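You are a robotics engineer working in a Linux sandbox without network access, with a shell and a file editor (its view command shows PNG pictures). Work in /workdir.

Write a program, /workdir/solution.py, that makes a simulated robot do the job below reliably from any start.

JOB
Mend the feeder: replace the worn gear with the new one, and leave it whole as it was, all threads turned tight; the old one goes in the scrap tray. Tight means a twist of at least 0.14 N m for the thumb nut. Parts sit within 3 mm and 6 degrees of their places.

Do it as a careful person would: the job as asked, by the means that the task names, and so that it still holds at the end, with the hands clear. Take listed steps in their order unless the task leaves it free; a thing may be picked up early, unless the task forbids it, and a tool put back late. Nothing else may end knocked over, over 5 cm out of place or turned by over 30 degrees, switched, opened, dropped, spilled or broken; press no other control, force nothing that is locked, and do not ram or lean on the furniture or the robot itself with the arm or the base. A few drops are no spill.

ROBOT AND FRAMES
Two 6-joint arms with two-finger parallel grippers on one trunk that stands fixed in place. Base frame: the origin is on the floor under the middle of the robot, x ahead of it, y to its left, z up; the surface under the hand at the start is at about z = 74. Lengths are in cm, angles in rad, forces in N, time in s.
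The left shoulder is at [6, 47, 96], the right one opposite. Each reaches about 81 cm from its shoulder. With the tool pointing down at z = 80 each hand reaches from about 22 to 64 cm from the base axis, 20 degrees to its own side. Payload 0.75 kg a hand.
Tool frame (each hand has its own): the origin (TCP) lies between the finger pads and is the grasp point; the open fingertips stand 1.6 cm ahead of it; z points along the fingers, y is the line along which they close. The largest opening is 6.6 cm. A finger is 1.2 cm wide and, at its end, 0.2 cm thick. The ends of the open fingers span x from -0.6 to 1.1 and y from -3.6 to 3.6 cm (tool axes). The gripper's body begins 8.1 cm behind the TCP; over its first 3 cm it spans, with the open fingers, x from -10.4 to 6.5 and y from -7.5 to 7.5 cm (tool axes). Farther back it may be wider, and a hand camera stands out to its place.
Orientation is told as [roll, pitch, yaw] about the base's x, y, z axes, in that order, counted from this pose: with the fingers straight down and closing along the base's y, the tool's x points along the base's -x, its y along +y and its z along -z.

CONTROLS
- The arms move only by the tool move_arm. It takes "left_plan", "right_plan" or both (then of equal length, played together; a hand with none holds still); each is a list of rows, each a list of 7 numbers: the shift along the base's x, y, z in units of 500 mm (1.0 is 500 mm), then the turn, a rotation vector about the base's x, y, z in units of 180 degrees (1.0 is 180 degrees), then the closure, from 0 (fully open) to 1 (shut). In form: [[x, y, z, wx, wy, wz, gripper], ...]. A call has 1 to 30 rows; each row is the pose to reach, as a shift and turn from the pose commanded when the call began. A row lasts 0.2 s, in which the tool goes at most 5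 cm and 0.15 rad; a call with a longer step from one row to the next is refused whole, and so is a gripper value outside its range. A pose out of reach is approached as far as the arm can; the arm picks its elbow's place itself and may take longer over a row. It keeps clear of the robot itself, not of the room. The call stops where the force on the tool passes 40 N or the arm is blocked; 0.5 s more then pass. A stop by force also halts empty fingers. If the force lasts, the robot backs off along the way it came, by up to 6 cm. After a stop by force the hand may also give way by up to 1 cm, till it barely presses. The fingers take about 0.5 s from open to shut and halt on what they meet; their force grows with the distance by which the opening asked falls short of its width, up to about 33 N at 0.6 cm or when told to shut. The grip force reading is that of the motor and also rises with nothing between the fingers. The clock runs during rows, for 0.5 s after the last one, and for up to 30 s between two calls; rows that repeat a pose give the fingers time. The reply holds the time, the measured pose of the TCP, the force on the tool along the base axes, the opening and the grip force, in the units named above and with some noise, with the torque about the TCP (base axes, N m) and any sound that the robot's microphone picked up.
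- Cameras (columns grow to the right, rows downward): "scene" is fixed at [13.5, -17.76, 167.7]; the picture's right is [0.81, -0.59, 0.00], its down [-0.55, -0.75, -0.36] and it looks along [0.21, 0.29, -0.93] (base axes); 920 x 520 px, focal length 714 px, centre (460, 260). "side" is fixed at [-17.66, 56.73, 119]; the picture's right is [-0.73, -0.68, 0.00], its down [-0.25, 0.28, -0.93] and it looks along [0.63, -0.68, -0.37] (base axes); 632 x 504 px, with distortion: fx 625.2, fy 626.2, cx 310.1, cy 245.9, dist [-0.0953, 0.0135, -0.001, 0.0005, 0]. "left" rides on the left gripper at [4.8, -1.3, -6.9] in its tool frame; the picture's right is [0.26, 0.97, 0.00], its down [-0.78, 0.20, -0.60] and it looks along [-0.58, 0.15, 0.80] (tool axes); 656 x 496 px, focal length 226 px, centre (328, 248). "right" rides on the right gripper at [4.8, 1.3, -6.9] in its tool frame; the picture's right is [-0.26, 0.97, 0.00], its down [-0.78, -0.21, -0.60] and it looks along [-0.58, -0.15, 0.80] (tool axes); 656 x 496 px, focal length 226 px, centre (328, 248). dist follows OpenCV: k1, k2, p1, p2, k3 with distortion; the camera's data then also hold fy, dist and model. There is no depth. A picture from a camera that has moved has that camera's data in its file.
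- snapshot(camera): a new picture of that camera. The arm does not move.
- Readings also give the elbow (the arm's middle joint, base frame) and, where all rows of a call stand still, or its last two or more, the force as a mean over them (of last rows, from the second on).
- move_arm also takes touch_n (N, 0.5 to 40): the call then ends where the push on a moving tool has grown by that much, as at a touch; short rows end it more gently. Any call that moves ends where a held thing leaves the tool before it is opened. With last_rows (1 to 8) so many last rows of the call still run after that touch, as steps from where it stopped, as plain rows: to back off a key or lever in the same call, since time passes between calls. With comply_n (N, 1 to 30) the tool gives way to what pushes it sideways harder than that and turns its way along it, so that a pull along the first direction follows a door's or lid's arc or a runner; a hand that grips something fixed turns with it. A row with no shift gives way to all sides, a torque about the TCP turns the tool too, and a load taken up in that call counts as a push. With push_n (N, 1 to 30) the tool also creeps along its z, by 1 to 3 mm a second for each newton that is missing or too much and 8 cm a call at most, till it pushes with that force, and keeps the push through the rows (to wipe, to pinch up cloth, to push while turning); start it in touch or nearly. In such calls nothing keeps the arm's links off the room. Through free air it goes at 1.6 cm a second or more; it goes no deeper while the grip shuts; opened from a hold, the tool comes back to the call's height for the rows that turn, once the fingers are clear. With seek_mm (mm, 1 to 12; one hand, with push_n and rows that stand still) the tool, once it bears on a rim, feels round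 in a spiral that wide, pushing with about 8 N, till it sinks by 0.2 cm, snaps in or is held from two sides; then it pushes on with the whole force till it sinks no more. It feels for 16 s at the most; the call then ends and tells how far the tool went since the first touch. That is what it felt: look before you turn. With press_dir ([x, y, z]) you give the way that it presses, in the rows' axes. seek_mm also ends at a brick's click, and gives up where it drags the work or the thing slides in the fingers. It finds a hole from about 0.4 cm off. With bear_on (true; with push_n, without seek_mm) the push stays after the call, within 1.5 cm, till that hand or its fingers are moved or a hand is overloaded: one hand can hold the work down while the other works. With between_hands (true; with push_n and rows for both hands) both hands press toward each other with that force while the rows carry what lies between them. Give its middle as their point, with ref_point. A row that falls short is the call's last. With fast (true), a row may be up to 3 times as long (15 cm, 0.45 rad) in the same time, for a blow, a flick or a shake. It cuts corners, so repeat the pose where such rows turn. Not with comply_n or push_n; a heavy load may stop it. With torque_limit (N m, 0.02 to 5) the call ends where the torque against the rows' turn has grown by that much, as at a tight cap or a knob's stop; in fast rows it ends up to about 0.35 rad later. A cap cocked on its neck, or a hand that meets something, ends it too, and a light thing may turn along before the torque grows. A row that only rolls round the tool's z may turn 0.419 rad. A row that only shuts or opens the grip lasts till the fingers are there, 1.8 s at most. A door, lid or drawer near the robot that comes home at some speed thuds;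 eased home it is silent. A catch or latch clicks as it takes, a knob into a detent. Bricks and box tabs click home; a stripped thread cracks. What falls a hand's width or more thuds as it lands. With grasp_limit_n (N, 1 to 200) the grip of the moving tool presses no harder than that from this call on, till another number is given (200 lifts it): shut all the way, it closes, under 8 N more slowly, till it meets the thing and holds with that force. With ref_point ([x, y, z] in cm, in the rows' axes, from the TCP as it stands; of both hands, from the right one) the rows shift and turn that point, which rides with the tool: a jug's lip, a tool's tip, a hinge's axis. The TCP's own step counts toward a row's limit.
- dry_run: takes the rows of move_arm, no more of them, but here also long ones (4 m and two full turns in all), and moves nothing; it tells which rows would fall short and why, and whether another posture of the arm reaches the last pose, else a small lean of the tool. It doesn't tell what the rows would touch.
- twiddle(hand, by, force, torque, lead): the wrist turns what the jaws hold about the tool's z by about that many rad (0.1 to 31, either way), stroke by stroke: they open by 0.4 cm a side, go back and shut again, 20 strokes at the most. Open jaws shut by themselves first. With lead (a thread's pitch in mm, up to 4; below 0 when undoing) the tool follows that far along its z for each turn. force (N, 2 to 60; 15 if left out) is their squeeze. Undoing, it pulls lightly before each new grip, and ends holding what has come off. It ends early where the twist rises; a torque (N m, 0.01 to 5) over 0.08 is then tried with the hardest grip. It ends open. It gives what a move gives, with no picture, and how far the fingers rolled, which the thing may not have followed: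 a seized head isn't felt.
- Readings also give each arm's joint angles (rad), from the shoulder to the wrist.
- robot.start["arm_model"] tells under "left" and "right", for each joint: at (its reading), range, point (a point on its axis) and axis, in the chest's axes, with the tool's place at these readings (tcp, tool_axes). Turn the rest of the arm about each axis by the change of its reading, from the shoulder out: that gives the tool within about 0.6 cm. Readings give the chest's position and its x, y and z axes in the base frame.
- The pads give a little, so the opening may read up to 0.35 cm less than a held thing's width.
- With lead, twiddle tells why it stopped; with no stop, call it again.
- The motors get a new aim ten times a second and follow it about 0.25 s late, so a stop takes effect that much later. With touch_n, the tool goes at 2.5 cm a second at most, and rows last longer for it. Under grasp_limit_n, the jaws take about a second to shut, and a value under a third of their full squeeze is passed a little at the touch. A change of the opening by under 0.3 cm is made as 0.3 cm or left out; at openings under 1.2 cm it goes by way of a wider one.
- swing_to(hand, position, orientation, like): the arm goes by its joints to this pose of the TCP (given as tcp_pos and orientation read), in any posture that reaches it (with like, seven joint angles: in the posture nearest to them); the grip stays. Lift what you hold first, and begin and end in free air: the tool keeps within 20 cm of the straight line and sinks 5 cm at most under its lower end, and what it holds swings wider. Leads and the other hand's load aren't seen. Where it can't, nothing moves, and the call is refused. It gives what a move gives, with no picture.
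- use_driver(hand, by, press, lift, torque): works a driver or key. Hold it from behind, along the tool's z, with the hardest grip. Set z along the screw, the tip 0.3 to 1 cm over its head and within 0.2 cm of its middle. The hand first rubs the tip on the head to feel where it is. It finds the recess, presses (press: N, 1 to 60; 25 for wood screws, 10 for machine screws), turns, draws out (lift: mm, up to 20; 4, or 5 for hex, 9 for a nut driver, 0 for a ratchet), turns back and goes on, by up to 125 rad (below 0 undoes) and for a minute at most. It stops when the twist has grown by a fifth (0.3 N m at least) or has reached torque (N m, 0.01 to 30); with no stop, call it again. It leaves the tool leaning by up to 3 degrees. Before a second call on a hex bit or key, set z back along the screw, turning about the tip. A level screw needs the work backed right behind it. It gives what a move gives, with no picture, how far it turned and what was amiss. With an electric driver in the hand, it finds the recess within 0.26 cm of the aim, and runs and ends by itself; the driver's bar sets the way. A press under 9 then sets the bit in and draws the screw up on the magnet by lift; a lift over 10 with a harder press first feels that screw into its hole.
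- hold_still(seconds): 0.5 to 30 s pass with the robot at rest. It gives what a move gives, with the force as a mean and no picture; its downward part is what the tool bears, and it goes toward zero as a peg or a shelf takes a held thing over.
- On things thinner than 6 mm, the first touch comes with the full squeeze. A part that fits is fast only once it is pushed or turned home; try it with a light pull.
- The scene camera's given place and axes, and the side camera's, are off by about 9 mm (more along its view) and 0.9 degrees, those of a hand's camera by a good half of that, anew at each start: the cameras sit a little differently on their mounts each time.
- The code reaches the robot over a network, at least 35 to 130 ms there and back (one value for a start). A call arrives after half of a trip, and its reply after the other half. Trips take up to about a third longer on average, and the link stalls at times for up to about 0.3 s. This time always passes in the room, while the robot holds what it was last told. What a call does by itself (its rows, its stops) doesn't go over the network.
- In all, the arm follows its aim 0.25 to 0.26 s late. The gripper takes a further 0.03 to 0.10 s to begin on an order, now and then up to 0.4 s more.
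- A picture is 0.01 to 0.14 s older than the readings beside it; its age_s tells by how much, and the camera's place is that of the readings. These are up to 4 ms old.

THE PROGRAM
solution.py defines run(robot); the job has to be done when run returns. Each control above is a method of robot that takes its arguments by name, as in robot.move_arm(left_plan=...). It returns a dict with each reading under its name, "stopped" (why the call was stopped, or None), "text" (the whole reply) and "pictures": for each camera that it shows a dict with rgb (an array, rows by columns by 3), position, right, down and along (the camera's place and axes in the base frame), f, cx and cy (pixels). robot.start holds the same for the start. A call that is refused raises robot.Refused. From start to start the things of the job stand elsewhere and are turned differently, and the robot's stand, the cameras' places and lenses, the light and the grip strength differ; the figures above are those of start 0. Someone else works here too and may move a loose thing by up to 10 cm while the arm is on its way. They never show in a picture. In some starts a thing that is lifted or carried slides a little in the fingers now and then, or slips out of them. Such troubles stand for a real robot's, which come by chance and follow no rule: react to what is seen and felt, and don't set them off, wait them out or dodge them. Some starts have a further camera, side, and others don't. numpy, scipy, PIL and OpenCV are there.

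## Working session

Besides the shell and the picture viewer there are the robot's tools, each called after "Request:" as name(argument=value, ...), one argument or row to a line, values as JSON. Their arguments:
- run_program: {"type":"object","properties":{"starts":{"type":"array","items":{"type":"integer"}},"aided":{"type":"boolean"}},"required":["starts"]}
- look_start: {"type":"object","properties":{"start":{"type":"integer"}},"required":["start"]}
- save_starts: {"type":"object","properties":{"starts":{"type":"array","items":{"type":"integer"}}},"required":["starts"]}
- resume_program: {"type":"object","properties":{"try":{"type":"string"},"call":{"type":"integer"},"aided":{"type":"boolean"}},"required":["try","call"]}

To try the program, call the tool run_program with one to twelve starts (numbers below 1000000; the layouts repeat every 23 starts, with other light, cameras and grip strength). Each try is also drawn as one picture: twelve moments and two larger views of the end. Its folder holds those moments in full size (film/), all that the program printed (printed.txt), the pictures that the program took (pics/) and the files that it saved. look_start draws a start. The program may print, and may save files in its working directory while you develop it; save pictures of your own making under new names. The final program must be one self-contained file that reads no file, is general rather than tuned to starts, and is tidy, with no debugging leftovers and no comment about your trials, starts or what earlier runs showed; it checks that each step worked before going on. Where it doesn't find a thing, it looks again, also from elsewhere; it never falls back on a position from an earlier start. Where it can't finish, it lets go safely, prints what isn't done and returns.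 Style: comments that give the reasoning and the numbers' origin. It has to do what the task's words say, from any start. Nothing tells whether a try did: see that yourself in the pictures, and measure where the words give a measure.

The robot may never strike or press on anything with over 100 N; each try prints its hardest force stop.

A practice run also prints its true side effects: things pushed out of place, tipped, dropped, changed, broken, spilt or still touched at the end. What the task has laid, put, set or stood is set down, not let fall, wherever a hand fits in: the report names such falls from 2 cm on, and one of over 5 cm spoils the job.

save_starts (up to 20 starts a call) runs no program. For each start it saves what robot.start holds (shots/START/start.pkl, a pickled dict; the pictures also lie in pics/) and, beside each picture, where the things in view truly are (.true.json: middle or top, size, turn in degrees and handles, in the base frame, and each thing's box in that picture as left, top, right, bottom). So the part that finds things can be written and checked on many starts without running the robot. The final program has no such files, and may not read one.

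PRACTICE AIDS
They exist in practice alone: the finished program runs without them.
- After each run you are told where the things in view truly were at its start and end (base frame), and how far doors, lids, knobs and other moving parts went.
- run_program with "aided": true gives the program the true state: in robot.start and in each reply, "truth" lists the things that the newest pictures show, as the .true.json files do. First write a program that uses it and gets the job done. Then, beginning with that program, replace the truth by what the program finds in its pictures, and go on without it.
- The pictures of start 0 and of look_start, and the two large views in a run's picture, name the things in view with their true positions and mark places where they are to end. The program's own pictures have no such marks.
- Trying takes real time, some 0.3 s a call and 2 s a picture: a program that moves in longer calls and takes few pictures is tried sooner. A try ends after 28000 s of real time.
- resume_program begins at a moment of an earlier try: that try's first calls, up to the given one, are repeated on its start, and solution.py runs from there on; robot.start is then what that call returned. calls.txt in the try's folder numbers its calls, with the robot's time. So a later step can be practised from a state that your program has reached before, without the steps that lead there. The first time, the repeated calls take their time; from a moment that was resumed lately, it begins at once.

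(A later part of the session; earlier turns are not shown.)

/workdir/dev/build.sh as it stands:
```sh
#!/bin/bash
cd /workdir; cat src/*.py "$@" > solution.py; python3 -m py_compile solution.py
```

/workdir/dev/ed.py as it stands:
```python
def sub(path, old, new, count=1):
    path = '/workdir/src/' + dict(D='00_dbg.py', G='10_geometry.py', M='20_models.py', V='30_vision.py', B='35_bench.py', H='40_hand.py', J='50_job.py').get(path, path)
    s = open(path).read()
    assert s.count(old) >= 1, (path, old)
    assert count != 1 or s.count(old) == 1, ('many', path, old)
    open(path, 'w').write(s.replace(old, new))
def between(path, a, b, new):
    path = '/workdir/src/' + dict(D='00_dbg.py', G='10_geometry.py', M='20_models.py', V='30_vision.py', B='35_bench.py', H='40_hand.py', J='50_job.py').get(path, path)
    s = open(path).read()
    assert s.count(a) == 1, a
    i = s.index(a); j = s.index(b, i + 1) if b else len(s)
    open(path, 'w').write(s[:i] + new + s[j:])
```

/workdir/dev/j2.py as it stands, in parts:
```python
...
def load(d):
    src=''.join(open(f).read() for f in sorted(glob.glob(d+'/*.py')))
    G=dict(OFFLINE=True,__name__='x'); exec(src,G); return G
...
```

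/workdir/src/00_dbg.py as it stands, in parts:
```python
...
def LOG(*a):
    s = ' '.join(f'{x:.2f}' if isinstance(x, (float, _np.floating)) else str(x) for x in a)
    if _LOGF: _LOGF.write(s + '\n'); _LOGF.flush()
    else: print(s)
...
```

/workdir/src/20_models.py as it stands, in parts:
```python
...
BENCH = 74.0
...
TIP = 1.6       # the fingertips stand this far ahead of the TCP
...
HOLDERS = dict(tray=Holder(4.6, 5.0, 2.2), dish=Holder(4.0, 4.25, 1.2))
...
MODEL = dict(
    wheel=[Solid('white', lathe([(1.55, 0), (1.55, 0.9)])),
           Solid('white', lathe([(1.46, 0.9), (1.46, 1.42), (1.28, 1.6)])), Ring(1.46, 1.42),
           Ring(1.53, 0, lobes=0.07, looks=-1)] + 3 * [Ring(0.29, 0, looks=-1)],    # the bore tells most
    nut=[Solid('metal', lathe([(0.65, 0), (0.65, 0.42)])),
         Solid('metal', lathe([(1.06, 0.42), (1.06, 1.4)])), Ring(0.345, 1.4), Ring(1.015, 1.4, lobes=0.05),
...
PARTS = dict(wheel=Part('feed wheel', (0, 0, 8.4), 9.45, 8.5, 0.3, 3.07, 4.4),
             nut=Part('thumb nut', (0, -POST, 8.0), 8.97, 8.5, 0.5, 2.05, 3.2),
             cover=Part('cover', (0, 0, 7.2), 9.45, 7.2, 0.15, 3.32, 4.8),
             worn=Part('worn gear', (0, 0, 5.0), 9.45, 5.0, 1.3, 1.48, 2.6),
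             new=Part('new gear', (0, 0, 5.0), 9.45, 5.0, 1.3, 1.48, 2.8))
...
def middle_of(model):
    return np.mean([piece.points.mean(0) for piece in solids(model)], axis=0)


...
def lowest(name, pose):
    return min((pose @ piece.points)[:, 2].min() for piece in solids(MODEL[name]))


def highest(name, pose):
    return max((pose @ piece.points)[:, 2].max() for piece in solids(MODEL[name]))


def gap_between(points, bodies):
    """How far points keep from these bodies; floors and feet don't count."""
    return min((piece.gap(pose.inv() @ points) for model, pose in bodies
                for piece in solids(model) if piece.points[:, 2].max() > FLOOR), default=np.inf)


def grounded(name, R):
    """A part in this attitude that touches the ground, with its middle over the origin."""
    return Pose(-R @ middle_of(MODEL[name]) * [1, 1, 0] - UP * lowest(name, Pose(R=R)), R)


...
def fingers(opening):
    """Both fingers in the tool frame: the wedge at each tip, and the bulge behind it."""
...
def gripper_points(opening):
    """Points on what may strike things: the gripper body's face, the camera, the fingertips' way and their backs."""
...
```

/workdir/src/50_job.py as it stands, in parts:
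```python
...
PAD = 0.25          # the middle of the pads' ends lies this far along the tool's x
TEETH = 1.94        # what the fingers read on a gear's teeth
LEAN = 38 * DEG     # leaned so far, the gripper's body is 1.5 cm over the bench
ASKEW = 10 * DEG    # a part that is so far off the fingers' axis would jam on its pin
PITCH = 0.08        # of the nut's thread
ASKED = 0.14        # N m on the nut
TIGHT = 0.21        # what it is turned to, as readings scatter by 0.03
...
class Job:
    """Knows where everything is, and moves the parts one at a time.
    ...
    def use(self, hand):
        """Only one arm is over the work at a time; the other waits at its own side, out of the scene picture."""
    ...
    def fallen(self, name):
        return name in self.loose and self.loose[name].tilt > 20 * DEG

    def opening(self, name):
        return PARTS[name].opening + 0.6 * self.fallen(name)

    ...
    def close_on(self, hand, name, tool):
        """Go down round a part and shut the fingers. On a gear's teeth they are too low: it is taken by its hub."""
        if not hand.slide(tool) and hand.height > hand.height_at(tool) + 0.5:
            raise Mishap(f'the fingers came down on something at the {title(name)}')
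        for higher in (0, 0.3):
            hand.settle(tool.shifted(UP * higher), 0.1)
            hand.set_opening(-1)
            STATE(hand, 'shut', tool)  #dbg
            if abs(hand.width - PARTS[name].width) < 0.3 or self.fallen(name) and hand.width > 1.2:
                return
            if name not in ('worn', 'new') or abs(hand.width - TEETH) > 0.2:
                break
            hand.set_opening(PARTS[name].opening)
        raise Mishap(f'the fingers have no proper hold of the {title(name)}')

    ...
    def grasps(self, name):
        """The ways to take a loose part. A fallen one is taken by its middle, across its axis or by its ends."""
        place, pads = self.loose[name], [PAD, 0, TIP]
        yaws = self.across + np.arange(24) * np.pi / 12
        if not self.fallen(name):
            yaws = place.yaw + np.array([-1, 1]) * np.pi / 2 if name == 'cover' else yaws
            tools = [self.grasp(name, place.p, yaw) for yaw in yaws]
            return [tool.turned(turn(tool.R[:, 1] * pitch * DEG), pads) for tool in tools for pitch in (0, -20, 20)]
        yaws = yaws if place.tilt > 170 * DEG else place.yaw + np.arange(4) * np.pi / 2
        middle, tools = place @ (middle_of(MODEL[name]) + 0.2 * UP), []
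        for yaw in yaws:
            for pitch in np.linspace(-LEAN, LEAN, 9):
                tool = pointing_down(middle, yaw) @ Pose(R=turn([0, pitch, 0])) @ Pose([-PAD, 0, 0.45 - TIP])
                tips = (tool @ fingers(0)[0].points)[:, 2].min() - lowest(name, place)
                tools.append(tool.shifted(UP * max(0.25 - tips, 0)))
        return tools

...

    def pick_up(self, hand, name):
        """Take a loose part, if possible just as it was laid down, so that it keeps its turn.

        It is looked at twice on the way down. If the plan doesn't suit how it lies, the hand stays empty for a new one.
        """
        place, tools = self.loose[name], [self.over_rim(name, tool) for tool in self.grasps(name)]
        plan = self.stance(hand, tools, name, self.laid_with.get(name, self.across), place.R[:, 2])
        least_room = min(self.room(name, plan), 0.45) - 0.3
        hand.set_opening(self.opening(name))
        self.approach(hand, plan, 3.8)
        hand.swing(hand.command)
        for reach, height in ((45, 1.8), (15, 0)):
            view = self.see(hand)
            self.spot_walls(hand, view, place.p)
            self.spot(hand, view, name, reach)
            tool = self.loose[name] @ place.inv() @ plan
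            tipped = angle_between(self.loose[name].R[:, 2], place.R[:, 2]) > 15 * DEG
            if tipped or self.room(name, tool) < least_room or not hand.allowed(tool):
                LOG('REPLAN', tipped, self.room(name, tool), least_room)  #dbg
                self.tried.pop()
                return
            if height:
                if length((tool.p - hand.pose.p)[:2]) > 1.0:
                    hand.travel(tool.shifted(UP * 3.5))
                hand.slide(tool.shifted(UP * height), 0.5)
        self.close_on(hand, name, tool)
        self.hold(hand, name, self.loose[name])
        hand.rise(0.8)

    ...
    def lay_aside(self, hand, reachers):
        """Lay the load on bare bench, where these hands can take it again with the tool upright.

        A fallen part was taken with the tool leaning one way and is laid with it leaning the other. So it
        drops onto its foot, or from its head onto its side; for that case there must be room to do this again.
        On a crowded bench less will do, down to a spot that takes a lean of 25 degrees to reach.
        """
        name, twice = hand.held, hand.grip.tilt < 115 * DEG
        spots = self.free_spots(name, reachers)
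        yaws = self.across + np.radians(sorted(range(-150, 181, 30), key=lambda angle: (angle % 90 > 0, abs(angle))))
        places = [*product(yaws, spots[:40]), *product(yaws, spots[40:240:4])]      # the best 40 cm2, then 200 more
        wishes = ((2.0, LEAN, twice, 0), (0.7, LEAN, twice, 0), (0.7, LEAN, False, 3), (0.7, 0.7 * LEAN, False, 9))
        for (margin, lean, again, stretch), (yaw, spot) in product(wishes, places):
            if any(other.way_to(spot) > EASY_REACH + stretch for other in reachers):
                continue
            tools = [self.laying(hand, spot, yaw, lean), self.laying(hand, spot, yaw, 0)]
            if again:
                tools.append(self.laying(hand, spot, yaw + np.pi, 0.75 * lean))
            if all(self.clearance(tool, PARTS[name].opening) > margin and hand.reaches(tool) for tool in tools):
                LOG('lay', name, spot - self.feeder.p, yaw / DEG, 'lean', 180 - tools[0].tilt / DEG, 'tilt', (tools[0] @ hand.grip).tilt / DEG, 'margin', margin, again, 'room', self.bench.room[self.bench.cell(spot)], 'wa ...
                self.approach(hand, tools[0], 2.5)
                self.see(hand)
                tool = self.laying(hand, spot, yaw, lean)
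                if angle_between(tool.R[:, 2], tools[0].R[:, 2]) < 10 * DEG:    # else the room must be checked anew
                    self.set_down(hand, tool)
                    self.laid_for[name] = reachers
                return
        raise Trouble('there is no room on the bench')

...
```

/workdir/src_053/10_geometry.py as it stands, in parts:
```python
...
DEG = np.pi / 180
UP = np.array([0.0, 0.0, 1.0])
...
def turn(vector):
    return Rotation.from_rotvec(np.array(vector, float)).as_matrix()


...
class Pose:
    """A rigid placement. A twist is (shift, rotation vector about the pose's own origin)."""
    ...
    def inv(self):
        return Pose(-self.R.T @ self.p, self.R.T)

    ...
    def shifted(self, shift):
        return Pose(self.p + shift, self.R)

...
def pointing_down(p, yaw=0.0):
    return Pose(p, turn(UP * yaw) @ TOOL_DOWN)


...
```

```bash
cd /workdir; ls runs/057_start2061 | grep -v pkl; for s in 2061 2066; do python3 - <<EOF
import pickle,glob
last=None
for f in sorted(glob.glob('runs/057_start$s/k*.pkl')):
    d=pickle.load(open(f,'rb'))
    t=[t for t in (d.get('truth') or []) if t['name']=='spares dish']
    if t:
        s=(t[0].get('centre'),t[0].get('yaw'))
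        print(f.split('/')[-1][:-4],end=' ')
        if s!=last: print('=>',s)
        last=s
print()
EOF
done 2>&1 | cut -c1-900 | awk '{n=split($0,a," "); s=""; for(i=(n>9?n-9:1);i<=n;i++) s=s" "a[i]; print s}'; grep -n 'PIC k0\(19\|2[0-9]\)\|DROP\|^shut' runs/057_start2061/log.txt | cut -c1-80 | sed -n 1,30p
```

```text
calls.txt
film
film.png
log.txt
pics
printed.txt
solution.py
 k001_scene => ([27.8, 19.8, 74.6], -103.0)
 k002_calib k003_calib k004_new_pick_up k005_new_pick_up k006_new_lay_aside => ([27.7, 19.8, 74.6], -103.0)
 k009_wheel_reach_for k010_scene k011_wheel_pick_up k012_wheel_pick_up k013_scene => ([27.7, 19.9, 74.6], -103.0)
 k016_scene k017_wheel_pick_up k018_wheel_pick_up k019_wheel_pick_up k020_wheel_lay_aside => ([26.8, 17.1, 74.6], -64.0)
 k024_wheel_lay_aside k025_wheel_set_down k026_nut_reach_for k027_nut_reach_for k028_scene => ([26.7, 17.1, 74.6], -64.0)
 k055_nut_pick_up k056_nut_pick_up k057_nut_pick_up k058_nut_lay_aside k059_nut_set_down k060_nut_pick_up k061_nut_pick_up k062_nut_lay_aside k063_nut_set_down k064_scene
 k001_scene => ([35.1, 22.7, 74.6], -53.0)
 k002_calib k003_calib k004_new_pick_up k005_new_pick_up k006_new_lay_aside => ([35.2, 22.7, 74.6], -53.0)
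 k012_wheel_pick_up k013_scene k014_wheel_pick_up k015_wheel_pick_up k016_scene => ([35.1, 22.7, 74.6], -53.0)
 k017_wheel_pick_up k018_wheel_pick_up k019_wheel_lay_aside => ([35.1, 22.6, 74.6], -53.0)
 k022_nut_reach_for k023_scene k024_nut_pick_up k025_nut_pick_up k026_scene => ([35.1, 22.7, 74.6], -53.0)
 k034_nut_lay_aside k035_nut_set_down k036_nut_pick_up k037_nut_pick_up k038_scene => ([36.7, 24.4, 74.6], -63.0)
 k049_nut_set_down k050_nut_pick_up k051_nut_pick_up k052_nut_lay_aside k053_nut_set_down k054_nut_pick_up k055_nut_pick_up k056_nut_lay_aside k057_nut_set_down k058_scene
47:shut #26 p [-8.72  9.49  1.99] off [-0.06  0.08] lean [0.1 0.5] B 2.6 F [0 1]
93:shut #62 p [-0.03 -0.26  8.59] off [-0.02 -0.01] lean [-0.1  0.6] B 4.0 F [-1
102:DROP wheel [-1.85  0.59  0.  ] 3.89 0.00
159:shut #96 p [-9.18  8.16  0.69] off [-0.03  0.1 ] lean [-0.6  0.4] B 2.9 F [-
163:DROP wheel [0.75 1.73 0.  ] 2.77 30.00
223:shut #128 p [-9.71  9.87  0.71] off [ 0.05 -0.03] lean [-1.   0.5] B 4.9 F [
229:DROP wheel [-1.95 -0.1   0.  ] 2.23 30.00
284:PIC k019_wheel_pick_up
308:shut #167 p [-6.79  8.56  1.27] off [-0.1  -0.02] lean [ 0.1 35.3] B 2.9 F [
314:PIC k020_wheel_lay_aside
327:PIC k021_wheel_set_down
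339:PIC k022_wheel_pick_up
354:PIC k023_wheel_pick_up
368:shut #201 p [ 3.09 12.53  0.34] off [ 0.01 -0.01] lean [-0.1  0.2] B 2.8 F [
375:PIC k024_wheel_lay_aside
388:PIC k025_wheel_set_down
399:PIC k026_nut_reach_for
406:PIC k027_nut_reach_for
413:shut #237 p [-0.04 -3.26  8.5 ] off [0.01 0.04] lean [0.1 0.3] B 4.2 F [0 0]
418:shut #247 p [-0.06 -3.22  8.58] off [-0.01  0.08] lean [0.1 0.5] B 1.8 F [-1
422:shut #256 p [-0.01 -3.27  8.71] off [0.04 0.03] lean [-0.2  0.4] B 1.7 F [0 
427:shut #266 p [-0.09 -3.22  8.79] off [-0.04  0.08] lean [-0.1  0.3] B 2.1 F [
433:shut #277 p [-0.06 -3.23  8.88] off [-0.    0.07] lean [0.2 0.3] B 2.3 F [-5
441:shut #290 p [ 0.04 -3.33  8.96] off [ 0.1  -0.03] lean [0.2 0.6] B 3.0 F [ 1
446:shut #300 p [-0.04 -3.24  9.05] off [0.01 0.06] lean [0.4 0.5] B 1.3 F [-5  
457:DROP nut [ 2.04 -0.86  0.  ] 2.14 0.00
463:PIC k028_scene
472:PIC k029_nut_pick_up
529:shut #343 p [-2.83 13.36  0.93] off [ 0.2  -0.06] lean [-0.6 35.1] B 3.3 F [
602:shut #379 p [ 1.02 20.52  0.47] off [ 0.06 -0.01] lean [18.  -0.6] B 4.3 F [
```

```bash
cd /workdir; ls runs/053_start2061/pics | grep scene | tr '\n' ' '; ls runs/053_start2066/pics | grep scene | tr '\n' ' '; cat runs/053_start2061/printed.txt runs/053_start2066/printed.txt; python3 - <<'EOF'
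import cv2,glob,numpy as np
rows=[]
for s in (2061,2066):
    f=sorted(glob.glob(f'runs/053_start{s}/pics/*scene.png'))
    f=[f[1] if len(f)>2 else f[0],f[-1]]
    rows.append(np.hstack([cv2.resize(cv2.imread(x),None,fx=.7,fy=.7) for x in f]))
cv2.imwrite('v/w2.png',np.vstack(rows))
EOF
```

```text
000_scene.json 000_scene.png 003_scene.json 003_scene.png 651_scene.json 651_scene.png 000_scene.json 000_scene.png 003_scene.json 003_scene.png 607_scene.json 607_scene.png 689_scene.json 689_scene.png Trying again: the feed wheel is not where it was.
```

View /workdir/v/w2.png

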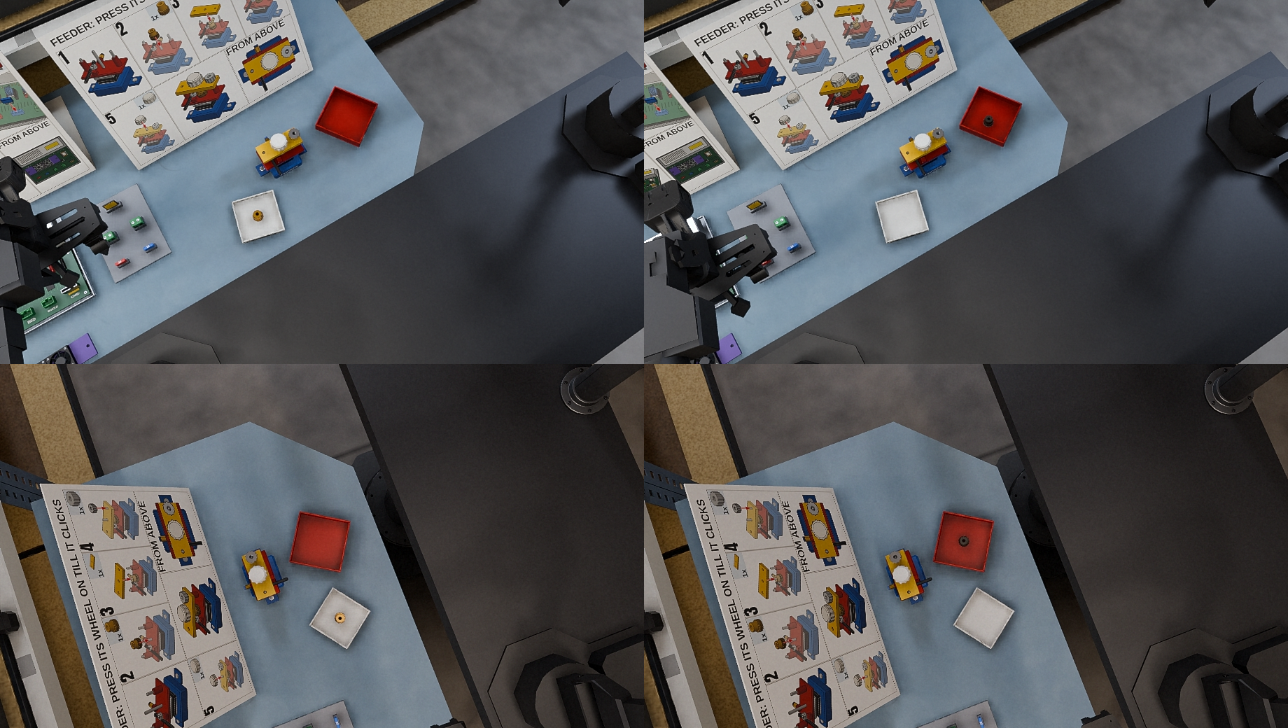

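```bash
cd /workdir; d=runs/057_start2061; OV=1 python3 dev/kv.py v/w1.png 2 1 - $d/k018_* $d/k019_* $d/k020_* $d/k021_*; sed -n 165,172p $d/calls.txt | cut -c1-260
```

```text
165 239.4 s move_arm
166 240.2 s move_arm
167 241.4 s move_arm
168 242.2 s move_arm
169 248.9 s move_arm
170 250.7 s move_arm
171 250.8 s snapshot
172 251.7 s move_arm
```

View /workdir/v/w1.png

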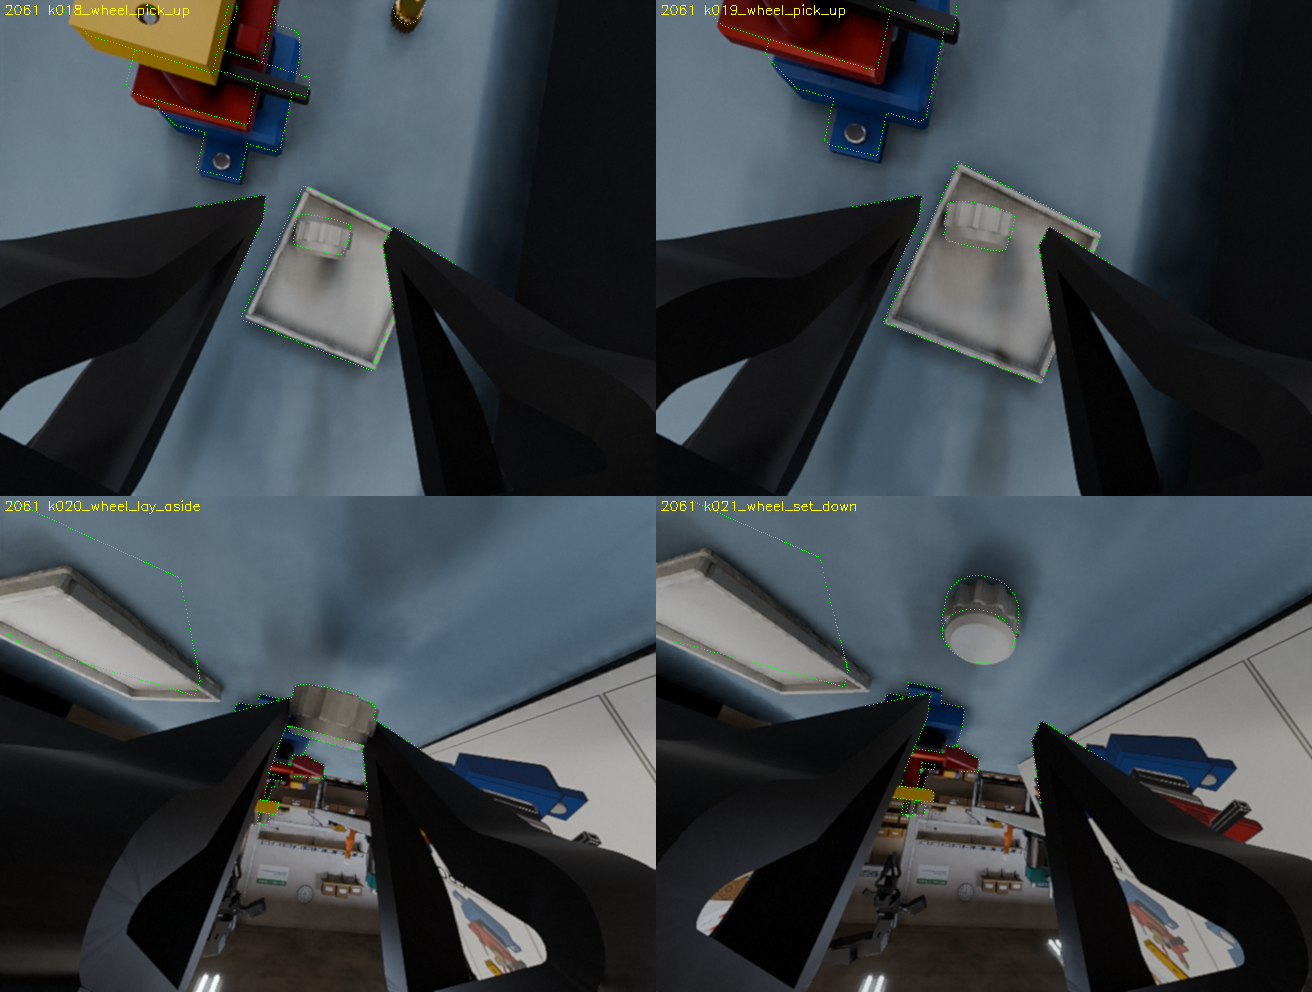

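```bash
cd /workdir/dev; cat > e59.py <<'EOF'
from ed import *
sub('J', """TEETH = 1.94        # what the fingers read on a gear's teeth
LEAN = 38 * DEG     # leaned so far, the gripper's body is 1.5 cm over the bench
""", """TEETH = 1.94        # what the fingers read on a gear's teeth
CAP = 2.62          # and on the wheel's cap, over its knurl
LEAN = 38 * DEG     # leaned so far, the gripper's body is 1.5 cm over the bench
FLIP = 43 * DEG     # the wheel stays on its edge only within 10 degrees; from its head, that takes this lean twice
""")
sub('J', """            if abs(hand.width - PARTS[name].width) < 0.3 or self.fallen(name) and hand.width > 1.2:
                return
""", """            capped = name == 'wheel' and name in self.loose and abs(hand.width - CAP) < 0.2
            if abs(hand.width - PARTS[name].width) < 0.3 or capped or self.fallen(name) and hand.width > 1.2:
                return
""")
between('J', """        yaws = yaws if place.tilt > 170 * DEG else place.yaw""", """    def pick_up""", '''        pitches, low = np.linspace(-LEAN, LEAN, 9), 0.25
        if place.tilt < 170 * DEG:
            yaws = place.yaw + np.arange(4) * np.pi / 2
        elif name == 'wheel':
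            pitches, low = (-FLIP, FLIP), 0.75      # the fingertips stay on the knurl, and the body off the bench
        middle, tools = place @ (middle_of(MODEL[name]) + 0.2 * UP), []
        for yaw, pitch in product(yaws, pitches):
            tool = pointing_down(middle, yaw) @ Pose(R=turn([0, pitch, 0])) @ Pose([-PAD, 0, 0.45 - TIP])
            tips = (tool @ fingers(0)[0].points)[:, 2].min() - lowest(name, place)
            tools.append(tool.shifted(UP * max(low - tips, 0)))
        return tools

    def over_rim(self, name, tool):
        """A grasp that would meet the dish is raised over its rim, if the pads then still reach the widest part."""
        place, points = self.loose[name], tool @ gripper_points(self.opening(name))
        level = BENCH + HOLDERS['dish'].rim + 0.25      # the hand's height is known to 0.2 cm
        square = abs(place.R[2, 2]) > 0.85 or abs(place.R[:, 2] @ tool.R[:, 1]) > 0.5
        widest = highest(name, place) if square else (place @ middle_of(MODEL[name]))[2]
        cramped = 'dish' in self.loose and gap_between(points, [(MODEL['dish'], self.loose['dish'])]) < 0.4
        if cramped and widest > level + 0.25:
            return tool.shifted(UP * max(level - points[:, 2].min(), 0))
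        return tool

''')
sub('J', """        wishes = ((2.0, LEAN, twice, 0), (0.7, LEAN, twice, 0), (0.7, LEAN, False, 3), (0.7, 0.7 * LEAN, False, 9))
""", """        most = FLIP if name == 'wheel' and twice else LEAN
        wishes = ((2.0, most, twice, 0), (0.7, most, twice, 0), (0.7, most, False, 3), (0.7, 0.7 * LEAN, False, 9))
""")
EOF
python3 e59.py
cat > x_flip.py <<'EOF'


# dev: turn the wheel onto its head again and again; the program has to stand it up and put it on
_left = [3]
_grasps, _fallen = Job.grasps, Job.fallen
def _tip(self):
    hand, name = self.worker, 'wheel'
    def grasps(self, name):
        place = self.loose[name]
        middle, tools = place @ (middle_of(MODEL[name]) + 0.2 * UP), []
        for yaw in self.across + np.arange(24) * np.pi / 12:
            for pitch in (-LEAN, LEAN):
                tool = pointing_down(middle, yaw) @ Pose(R=turn([0, pitch, 0])) @ Pose([-PAD, 0, 0.45 - TIP])
                tips = (tool @ fingers(0)[0].points)[:, 2].min() - lowest(name, place)
                tools.append(tool.shifted(UP * max(0.25 - tips, 0)))
        return tools
    Job.grasps, Job.fallen = grasps, lambda self, name: True
    try:
        self.use(hand); self.pick_up(hand, name)
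    finally:
        Job.grasps, Job.fallen = _grasps, _fallen
    if not hand.held:
        return
    laying = Job.laying
    def wrong(hand, spot, yaw, lean):
        axis = hand.grip.R[:, 2]
        pitch = -np.sign(axis[0]) * min(lean, 0.93 * LEAN)
        R = pointing_down(spot, yaw).R @ turn([0, pitch, 0]) @ hand.grip.R
        return Pose(spot) @ grounded(hand.held, R) @ hand.grip.inv()
    Job.laying = staticmethod(wrong)
    try:
        self.lay_aside(hand, [hand])
    finally:
        Job.laying = staticmethod(laying)
    _left[0] -= 1
    LOG('TIPPED', self.loose[name].tilt / DEG)
def _to_do(self):
    held = {hand.held: hand for hand in self.hands if hand.held}
    steps = [('get clear of', self.upset, self.recover)] if self.upset else []
    steps += [('lay down', name, partial(self.lay_aside, hand, [hand])) for name, hand in held.items()]
    steps += [('find', name, partial(self.seek, name)) for name in ('tray', 'cover', 'wheel', 'new', 'worn', 'nut')
              if name not in [*self.mounted, *self.loose, *held]]
    if _left[0] and 'wheel' in self.mounted:
        steps.append(('take off', 'wheel', partial(self.move, 'wheel', 'bench')))
    elif _left[0] and not self.fallen('wheel'):
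        steps.append(('tip', 'wheel', partial(_tip, self)))
    elif 'wheel' not in self.mounted:
        steps.append((f'put on {_left[0]}', 'wheel', partial(self.move, 'wheel', 'feeder')))
    return steps
Job.to_do = _to_do
EOF
cd ..; dev/build.sh dev/x_flip.py; echo built
```

```text
built
```

Request:
run_program(
  starts=[2067,2061,2060,2064],
  aided=true,
)

```text
start 2067: the program ran to its end; ended at 1411 s after 1051 calls; force stops 0; side effects: none; picture: runs/058_start2067/film.png
truly, at the start (base frame, cm): new gear middle [35.3, 14.2, 75.4], turned -120.0 degrees; feeder cover middle [46.0, 10.0, 81.6], turned -90.0 degrees; thumb nut middle [46.0, 6.7, 82.7], turned -90.0 degrees; feed wheel middle [46.0, 10.0, 83.2], turned -90.0 degrees; worn gear middle [46.0, 10.0, 80.0], turned -90.0 degrees; scrap tray top [51.8, -1.9, 74.4], turned -93.0 degrees; spares dish middle [35.3, 14.2, 74.6], turned -120.0 degrees; blue fuse middle [42.5, 40.2, 75.8], turned -90.0 degrees; scrap tray middle [51.8, -1.9, 75.1], turned -93.0 degrees; terminal block middle [48.0, 40.2, 75.8], turned -90.0 degrees; red fuse middle [42.5, 45.8, 75.8], turned -90.0 degrees; module stand middle [48.0, 43.0, 74.7], turned -90.0 degrees; terminal block middle [48.0, 45.8, 75.8], turned -90.0 degrees; memory card middle [53.5, 43.0, 76.2], turned -90.0 degrees; feeder leaflet middle [68.6, 2.8, 87.3], turned -91.0 degrees
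truly, at the end (base frame, cm): new gear middle [35.3, 14.2, 75.4], turned -120.0 degrees; feeder cover middle [46.0, 10.0, 81.6], turned -90.0 degrees; thumb nut middle [46.0, 6.7, 82.7], turned -90.0 degrees; feed wheel middle [39.2, 23.3, 74.8], turned 103.0 degrees; worn gear middle [46.0, 10.0, 80.0], turned -90.0 degrees; scrap tray top [51.8, -1.9, 74.4], turned -93.0 degrees; red fuse middle [42.5, 45.8, 75.8], turned -90.0 degrees; blue fuse middle [42.5, 40.2, 75.8], turned -90.0 degrees; terminal block middle [48.0, 45.8, 75.8], turned -90.0 degrees; terminal block middle [48.0, 40.2, 75.8], turned -90.0 degrees; fan bridge middle [32.0, 64.0, 74.7], turned -87.0 degrees; module stand middle [48.0, 43.0, 74.7], turned -90.0 degrees; memory card middle [53.5, 43.0, 76.2], turned -90.0 degrees; printer controller middle [48.5, 64.0, 76.5], turned -90.0 degrees; spares dish middle [35.3, 14.2, 74.6], turned -120.0 degrees
Trying again: the feed wheel is not where it was.
Trying again: the feed wheel is not where it was.
Trying again: the feed wheel is not where it was.
Trying again: the feed wheel is not where it was.
Trying again: the feed wheel is not where it was.
Trying again: the feed wheel is not where it was.
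Trying again: the feed wheel is not where it was.
Trying again: the feed wheel is not where it was.
Not finished: all tries to tip the feed wheel have failed.
Not done: tip the feed wheel

start 2061: the program ran to its end; ended at 1391 s after 1030 calls; force stops 2, the hardest at 59 N; side effects: none; picture: runs/058_start2061/film.png
truly, at the start (base frame, cm): new gear middle [27.8, 19.8, 75.4], turned -103.0 degrees; feeder cover middle [36.0, 10.0, 81.6], turned -90.0 degrees; thumb nut middle [36.0, 6.7, 82.7], turned -90.0 degrees; feed wheel middle [36.0, 10.0, 83.2], turned -90.0 degrees; worn gear middle [36.0, 10.0, 80.0], turned -90.0 degrees; scrap tray top [37.1, -6.3, 74.4], turned -55.0 degrees; terminal block middle [38.0, 40.2, 75.8], turned -90.0 degrees; blue fuse middle [32.5, 40.2, 75.8], turned -90.0 degrees; spares dish middle [27.8, 19.8, 74.6], turned -103.0 degrees; memory card middle [43.5, 43.0, 76.2], turned -90.0 degrees; feeder leaflet middle [59.0, 15.4, 87.3], turned -87.0 degrees; module stand middle [38.0, 43.0, 74.7], turned -90.0 degrees; terminal block middle [38.0, 45.8, 75.8], turned -90.0 degrees; red fuse middle [32.5, 45.8, 75.8], turned -90.0 degrees; scrap tray middle [37.1, -6.3, 75.1], turned -55.0 degrees; printer controller middle [38.5, 64.0, 76.5], turned -90.0 degrees
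truly, at the end (base frame, cm): new gear middle [27.8, 19.8, 75.4], turned -103.0 degrees; feeder cover middle [36.0, 10.0, 81.6], turned -90.0 degrees; thumb nut middle [36.0, 6.7, 82.7], turned -90.0 degrees; feed wheel middle [44.5, 26.0, 74.8], turned 32.0 degrees; worn gear middle [36.0, 10.0, 80.0], turned -90.0 degrees; scrap tray top [37.1, -6.3, 74.4], turned -55.0 degrees; red fuse middle [32.5, 45.8, 75.8], turned -90.0 degrees; blue fuse middle [32.5, 40.2, 75.8], turned -90.0 degrees; terminal block middle [38.0, 45.8, 75.8], turned -90.0 degrees; terminal block middle [38.0, 40.2, 75.8], turned -90.0 degrees; module stand middle [38.0, 43.0, 74.7], turned -90.0 degrees; memory card middle [43.5, 43.0, 76.2], turned -90.0 degrees; fan bridge middle [22.0, 64.0, 74.7], turned -87.0 degrees; spares dish middle [27.8, 19.8, 74.6], turned -103.0 degrees; printer controller middle [38.5, 64.0, 76.5], turned -90.0 degrees
Trying again: the feed wheel is not where it was.
Trying again: the feed wheel is not where it was.
Trying again: the feed wheel is not where it was.
Trying again: the feed wheel is not where it was.
Trying again: the feed wheel is not where it was.
Trying again: the feed wheel did not meet the ground where it should.
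Trying again: the feed wheel did not meet the ground where it should.
Trying again: the left arm was stopped on its way.
Trying again: the left arm was stopped on its way.
Trying again: the feed wheel is not where it was.
Trying again: the fingers came down on something at the feed wheel.
Trying again: the feed wheel is not where it was.
Trying again: the feed wheel is not where it was.
Not finished: all tries to tip the feed wheel have failed.
Not done: tip the feed wheel

start 2060: the program ran to its end; ended at 1335 s after 1016 calls; force stops 0; side effects: none; picture: runs/058_start2060/film.png
truly, at the start (base frame, cm): new gear middle [28.9, 1.9, 75.4], turned -96.0 degrees; feeder cover middle [41.0, -5.0, 81.6], turned -90.0 degrees; thumb nut middle [41.0, -8.3, 82.7], turned -90.0 degrees; feed wheel middle [41.0, -5.0, 83.2], turned -90.0 degrees; worn gear middle [41.0, -5.0, 80.0], turned -90.0 degrees; scrap tray top [41.9, 7.6, 74.4], turned -66.0 degrees; blue fuse middle [37.5, 25.2, 75.8], turned -90.0 degrees; terminal block middle [43.0, 25.2, 75.8], turned -90.0 degrees; scrap tray middle [41.9, 7.6, 75.1], turned -66.0 degrees; red fuse middle [37.5, 30.8, 75.8], turned -90.0 degrees; spares dish middle [28.9, 1.9, 74.6], turned -96.0 degrees; terminal block middle [43.0, 30.8, 75.8], turned -90.0 degrees; module stand middle [43.0, 28.0, 74.7], turned -90.0 degrees; memory card middle [48.5, 28.0, 76.2], turned -90.0 degrees
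truly, at the end (base frame, cm): new gear middle [28.9, 1.9, 75.4], turned -96.0 degrees; feeder cover middle [41.0, -5.0, 81.6], turned -90.0 degrees; thumb nut middle [41.0, -8.3, 82.7], turned -90.0 degrees; feed wheel middle [41.7, -18.1, 74.8], turned -35.0 degrees; worn gear middle [41.0, -5.0, 80.0], turned -90.0 degrees; scrap tray top [41.9, 7.6, 74.4], turned -66.0 degrees; fan bridge middle [27.0, 49.0, 74.7], turned -87.0 degrees; red fuse middle [37.5, 30.8, 75.8], turned -90.0 degrees; printer controller middle [43.5, 49.0, 76.5], turned -90.0 degrees; terminal block middle [43.0, 30.8, 75.8], turned -90.0 degrees; blue fuse middle [37.5, 25.2, 75.8], turned -90.0 degrees; stepper driver middle [38.5, 66.6, 75.7], turned -86.0 degrees; module stand middle [43.0, 28.0, 74.7], turned -90.0 degrees; terminal block middle [43.0, 25.2, 75.8], turned -90.0 degrees; memory card middle [48.5, 28.0, 76.2], turned -90.0 degrees; stepper driver middle [43.9, 66.6, 75.7], turned -98.0 degrees
Trying again: the feed wheel is not where it was.
Trying again: the feed wheel is not where it was.
Trying again: the feed wheel is not where it was.
Trying again: the feed wheel is not where it was.
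Trying again: the feed wheel is not where it was.
Trying again: the feed wheel is not where it was.
Trying again: the feed wheel is not where it was.
Trying again: the feed wheel is not where it was.
Not finished: all tries to tip the feed wheel have failed.
Not done: tip the feed wheel

start 2064: the program ran to its end; ended at 1387 s after 1138 calls; force stops 0; side effects: none; picture: runs/058_start2064/film.png
truly, at the start (base frame, cm): new gear middle [32.7, 19.2, 75.4], turned -60.0 degrees; feeder cover middle [41.0, 10.0, 81.6], turned -90.0 degrees; thumb nut middle [41.0, 6.7, 82.7], turned -90.0 degrees; feed wheel middle [41.0, 10.0, 83.2], turned -90.0 degrees; worn gear middle [41.0, 10.0, 80.0], turned -90.0 degrees; scrap tray top [45.5, -1.1, 74.4], turned -65.0 degrees; scrap tray middle [45.5, -1.1, 75.1], turned -65.0 degrees; spares dish middle [32.7, 19.2, 74.6], turned -60.0 degrees; blue fuse middle [37.5, 40.2, 75.8], turned -90.0 degrees; terminal block middle [43.0, 40.2, 75.8], turned -90.0 degrees; red fuse middle [37.5, 45.8, 75.8], turned -90.0 degrees; memory card middle [48.5, 43.0, 76.2], turned -90.0 degrees; module stand middle [43.0, 43.0, 74.7], turned -90.0 degrees; terminal block middle [43.0, 45.8, 75.8], turned -90.0 degrees; feeder leaflet middle [66.4, 12.4, 87.3], turned -90.0 degrees
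truly, at the end (base frame, cm): new gear middle [32.7, 19.2, 75.4], turned -60.0 degrees; feeder cover middle [41.0, 10.0, 81.6], turned -90.0 degrees; thumb nut middle [41.0, 6.7, 82.7], turned -90.0 degrees; feed wheel middle [30.4, 3.8, 74.8], turned -35.0 degrees; worn gear middle [41.0, 10.0, 80.0], turned -90.0 degrees; scrap tray top [45.5, -1.1, 74.4], turned -65.0 degrees; red fuse middle [37.5, 45.8, 75.8], turned -90.0 degrees; blue fuse middle [37.5, 40.2, 75.8], turned -90.0 degrees; terminal block middle [43.0, 45.8, 75.8], turned -90.0 degrees; terminal block middle [43.0, 40.2, 75.8], turned -90.0 degrees; module stand middle [43.0, 43.0, 74.7], turned -90.0 degrees; memory card middle [48.5, 43.0, 76.2], turned -90.0 degrees; fan bridge middle [27.0, 64.0, 74.7], turned -87.0 degrees; spares dish middle [32.7, 19.2, 74.6], turned -60.0 degrees; printer controller middle [43.5, 64.0, 76.5], turned -90.0 degrees
Trying again: the feed wheel is not where it was.
Trying again: the feed wheel is not where it was.
Trying again: the feed wheel is not where it was.
Trying again: the feed wheel is not where it was.
Trying again: the feed wheel is not where it was.
Trying again: the feed wheel is not where it was.
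Trying again: the feed wheel is not where it was.
Trying again: the feed wheel is not where it was.
Not finished: all tries to tip the feed wheel have failed.
Not done: tip the feed wheel
```

```bash
cd /workdir; for s in 2067 2061; do d=runs/058_start$s; echo == $s; grep 'TIPPED\|^lay\|^stance\|MISHAP\|^spot wheel\|MOVE\|TRUE wheel\|NOTE' $d/log.txt | sed 's/est-true.* tilt \([0-9]*\) est.*/T\1/; s/ room .*//; s/ moved.*//; s/^ *TRUE wheel//' | cut -c1-100 | sed -n 1,60p | tr '\n' ';' | sed 's/MOVE/\nMOVE/g'; echo; done
```

```text
== 2067

MOVE take off wheel #10;NOTE 31 left None ['heard: pop'];lay wheel [-0.11 12.81  0.  ] -90.04 lean 0.28 tilt 0.00 margin 2.00 False; [-0.1 12.6  2.9] T1;spot wheel 1.54 tilt 0.00 [-0.21 12.67 -0.03]; [-0.2 12.6 -0. ] T0;
MOVE tip wheel #49;stance wheel yaw -90.04 lean 38.00 to axis 38.00;spot wheel 1.35 tilt 0.00 [-0.23 12.73  0.02]; [-0.2 12.6 -0. ] T0;spot wheel 1.35 tilt 0.00 [-0.22 12.72  0.04]; [-0.2 12.6 -0. ] T0;lay wheel [-7.11 16.81  0.  ] -180.04 lean 35.34 tilt 73.44 margin 2.00 False; [-6.8 16.   4. ] T75;spot wheel 0.07 tilt 90.00 [-7.07 18.65  1.56]; [-10.8  16.9  -0. ] T180;MISHAP the feed wheel is not where it was #86;
MOVE get clear of wheel #86;
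MOVE find wheel #90; [-10.8  16.9  -0. ] T180;
MOVE tip wheel #94;stance wheel yaw 179.96 lean 38.00 to axis 38.00;spot wheel 1.63 tilt 180.00 [-10.9   17.06   1.62]; [-10.8  16.9  -0. ] T180;
MOVE put on 3 wheel #99;stance wheel yaw 179.96 lean 43.00 to axis 137.00;spot wheel 1.58 tilt 180.00 [-10.91  17.05   1.6 ]; [-10.8  16.9  -0. ] T180;spot wheel 1.39 tilt 180.00 [-10.96  17.03   1.65]; [-10.8  16.9  -0. ] T180;lay wheel [-4.11 11.81  0.  ] -180.04 lean 43.00 tilt 93.78 margin 0.70 True; [-4.2 11.5  3.8] T94;spot wheel 1.62 tilt 90.00 [-5.23 11.92  1.57]; [-4.4 11.9  0.8] T90;
MOVE put on 3 wheel #134;stance wheel yaw 0.76 lean 38.00 to axis 52.00;spot wheel 1.73 tilt 90.00 [-5.22 11.93  1.59]; [-4.4 11.9  0.8] T90;spot wheel 1.69 tilt 90.00 [-5.22 11.94  1.64]; [-4.4 11.9  0.8] T90;lay wheel [-0.11 12.81  0.  ] -90.04 lean 38.00 tilt 14.50 margin 2.00 False; [ 0.1 12.8  3.1] T14;spot wheel 1.34 tilt 0.00 [ 0.2  12.59 -0.03]; [ 0.2 12.6 -0. ] T0;
MOVE tip wheel #171;stance wheel yaw -90.04 lean 38.00 to axis 38.00;spot wheel 1.32 tilt 0.00 [ 0.2  12.63 -0.03]; [ 0.2 12.6 -0. ] T0;spot wheel 1.31 tilt 0.00 [ 0.19 12.64 -0.01]; [ 0.2 12.6 -0. ] T0;lay wheel [-2.11 20.81  0.  ] -180.04 lean 35.34 tilt 73.48 margin 2.00 False; [-1.8 20.4  4. ] T75;spot wheel 0.55 tilt 90.00 [-2.44 23.58  1.56]; [-5.8 20.8 -0. ] T180;MISHAP the feed wheel is not where it was #206;
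MOVE get clear of wheel #206;
MOVE find wheel #209; [-5.8 20.8 -0. ] T180;
MOVE tip wheel #213;stance wheel yaw 179.96 lean 38.00 to axis 38.00;
== 2061

MOVE take off wheel #10;NOTE 30 left None ['heard: pop'];lay wheel [-0.1  19.05  0.  ] -90.89 lean 0.19 tilt 0.00 margin 2.00 False; [ 0.5 18.8  2.9] T1;spot wheel 1.57 tilt 0.00 [-0.12 19.05  0.05]; [-0.4 18.9 -0. ] T0;
MOVE tip wheel #48;stance wheel yaw -30.89 lean 38.00 to axis 38.00;spot wheel 1.38 tilt 0.00 [-0.07 19.05  0.04]; [-0.4 18.9 -0. ] T0;spot wheel 1.23 tilt 0.00 [ 0.01 18.98 -0.04]; [-0.4 18.9 -0. ] T0;lay wheel [-6.1  22.05  0.  ] -30.89 lean 35.34 tilt 74.52 margin 2.00 False; [-6.  21.6  3.9] T74;spot wheel 0.22 tilt 90.00 [-5.86 18.94  1.54]; [-3.3 20.1 -0. ] T180;MISHAP the feed wheel is not where it was #84;
MOVE get clear of wheel #84;
MOVE find wheel #88; [-3.3 20.1 -0. ] T180;
MOVE tip wheel #91;stance wheel yaw -165.89 lean 38.00 to axis 38.00;spot wheel 1.55 tilt 180.00 [-3.05 20.28  1.48]; [-3.3 20.1 -0. ] T180;
MOVE put on 3 wheel #97;stance wheel yaw -30.89 lean 43.00 to axis 137.00;spot wheel 1.60 tilt 180.00 [-2.97 20.34  1.45]; [-3.3 20.1 -0. ] T180;spot wheel 1.38 tilt 180.00 [-3.04 20.4   1.31]; [-3.3 20.1 -0. ] T180;lay wheel [ 4.9  16.05  0.  ] -90.89 lean 43.00 tilt 94.29 margin 0.70 True; [ 4.8 16.   3.4] T95;spot wheel 1.21 tilt 90.00 [ 4.93 16.74  1.54]; [ 4.6 16.   0.8] T90;
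MOVE put on 3 wheel #135;stance wheel yaw 89.15 lean 19.00 to axis 71.00;spot wheel 1.28 tilt 90.00 [ 4.8  16.93  1.54]; [ 4.6 16.   0.8] T90;spot wheel 1.05 tilt 90.00 [ 4.77 16.93  1.57]; [ 4.6 16.   0.8] T90;lay wheel [ 2.9  12.05  0.  ] 89.11 lean 43.00 tilt 28.29 margin 0.70 False; [ 2.7 11.8  3.4] T28;spot wheel 1.54 tilt 0.00 [ 2.67 12.28  0.01]; [ 2.5 12.2 -0. ] T0;
MOVE tip wheel #172;stance wheel yaw 179.11 lean 38.00 to axis 38.00;spot wheel 1.36 tilt 0.00 [ 2.63 12.24 -0.07]; [ 2.5 12.2 -0. ] T0;spot wheel 1.20 tilt 0.00 [ 2.68 12.27 -0.04]; [ 2.5 12.2 -0. ] T0;lay wheel [ 2.9  12.05  0.  ] 89.11 lean 35.34 tilt 72.62 margin 0.70 False; [ 3.2 11.9  3.8] T73;spot wheel 0.20 tilt 90.00 [ 1.17 14.69  1.62]; [ 2.4 15.6 -0. ] T180;MISHAP the feed wheel is not where it was #208;
MOVE get clear of wheel #208;
MOVE find wheel #212; [ 2.4 15.6 -0. ] T180;
MOVE tip wheel #215;stance wheel yaw 89.11 lean 38.00 to axis 38.00;
```

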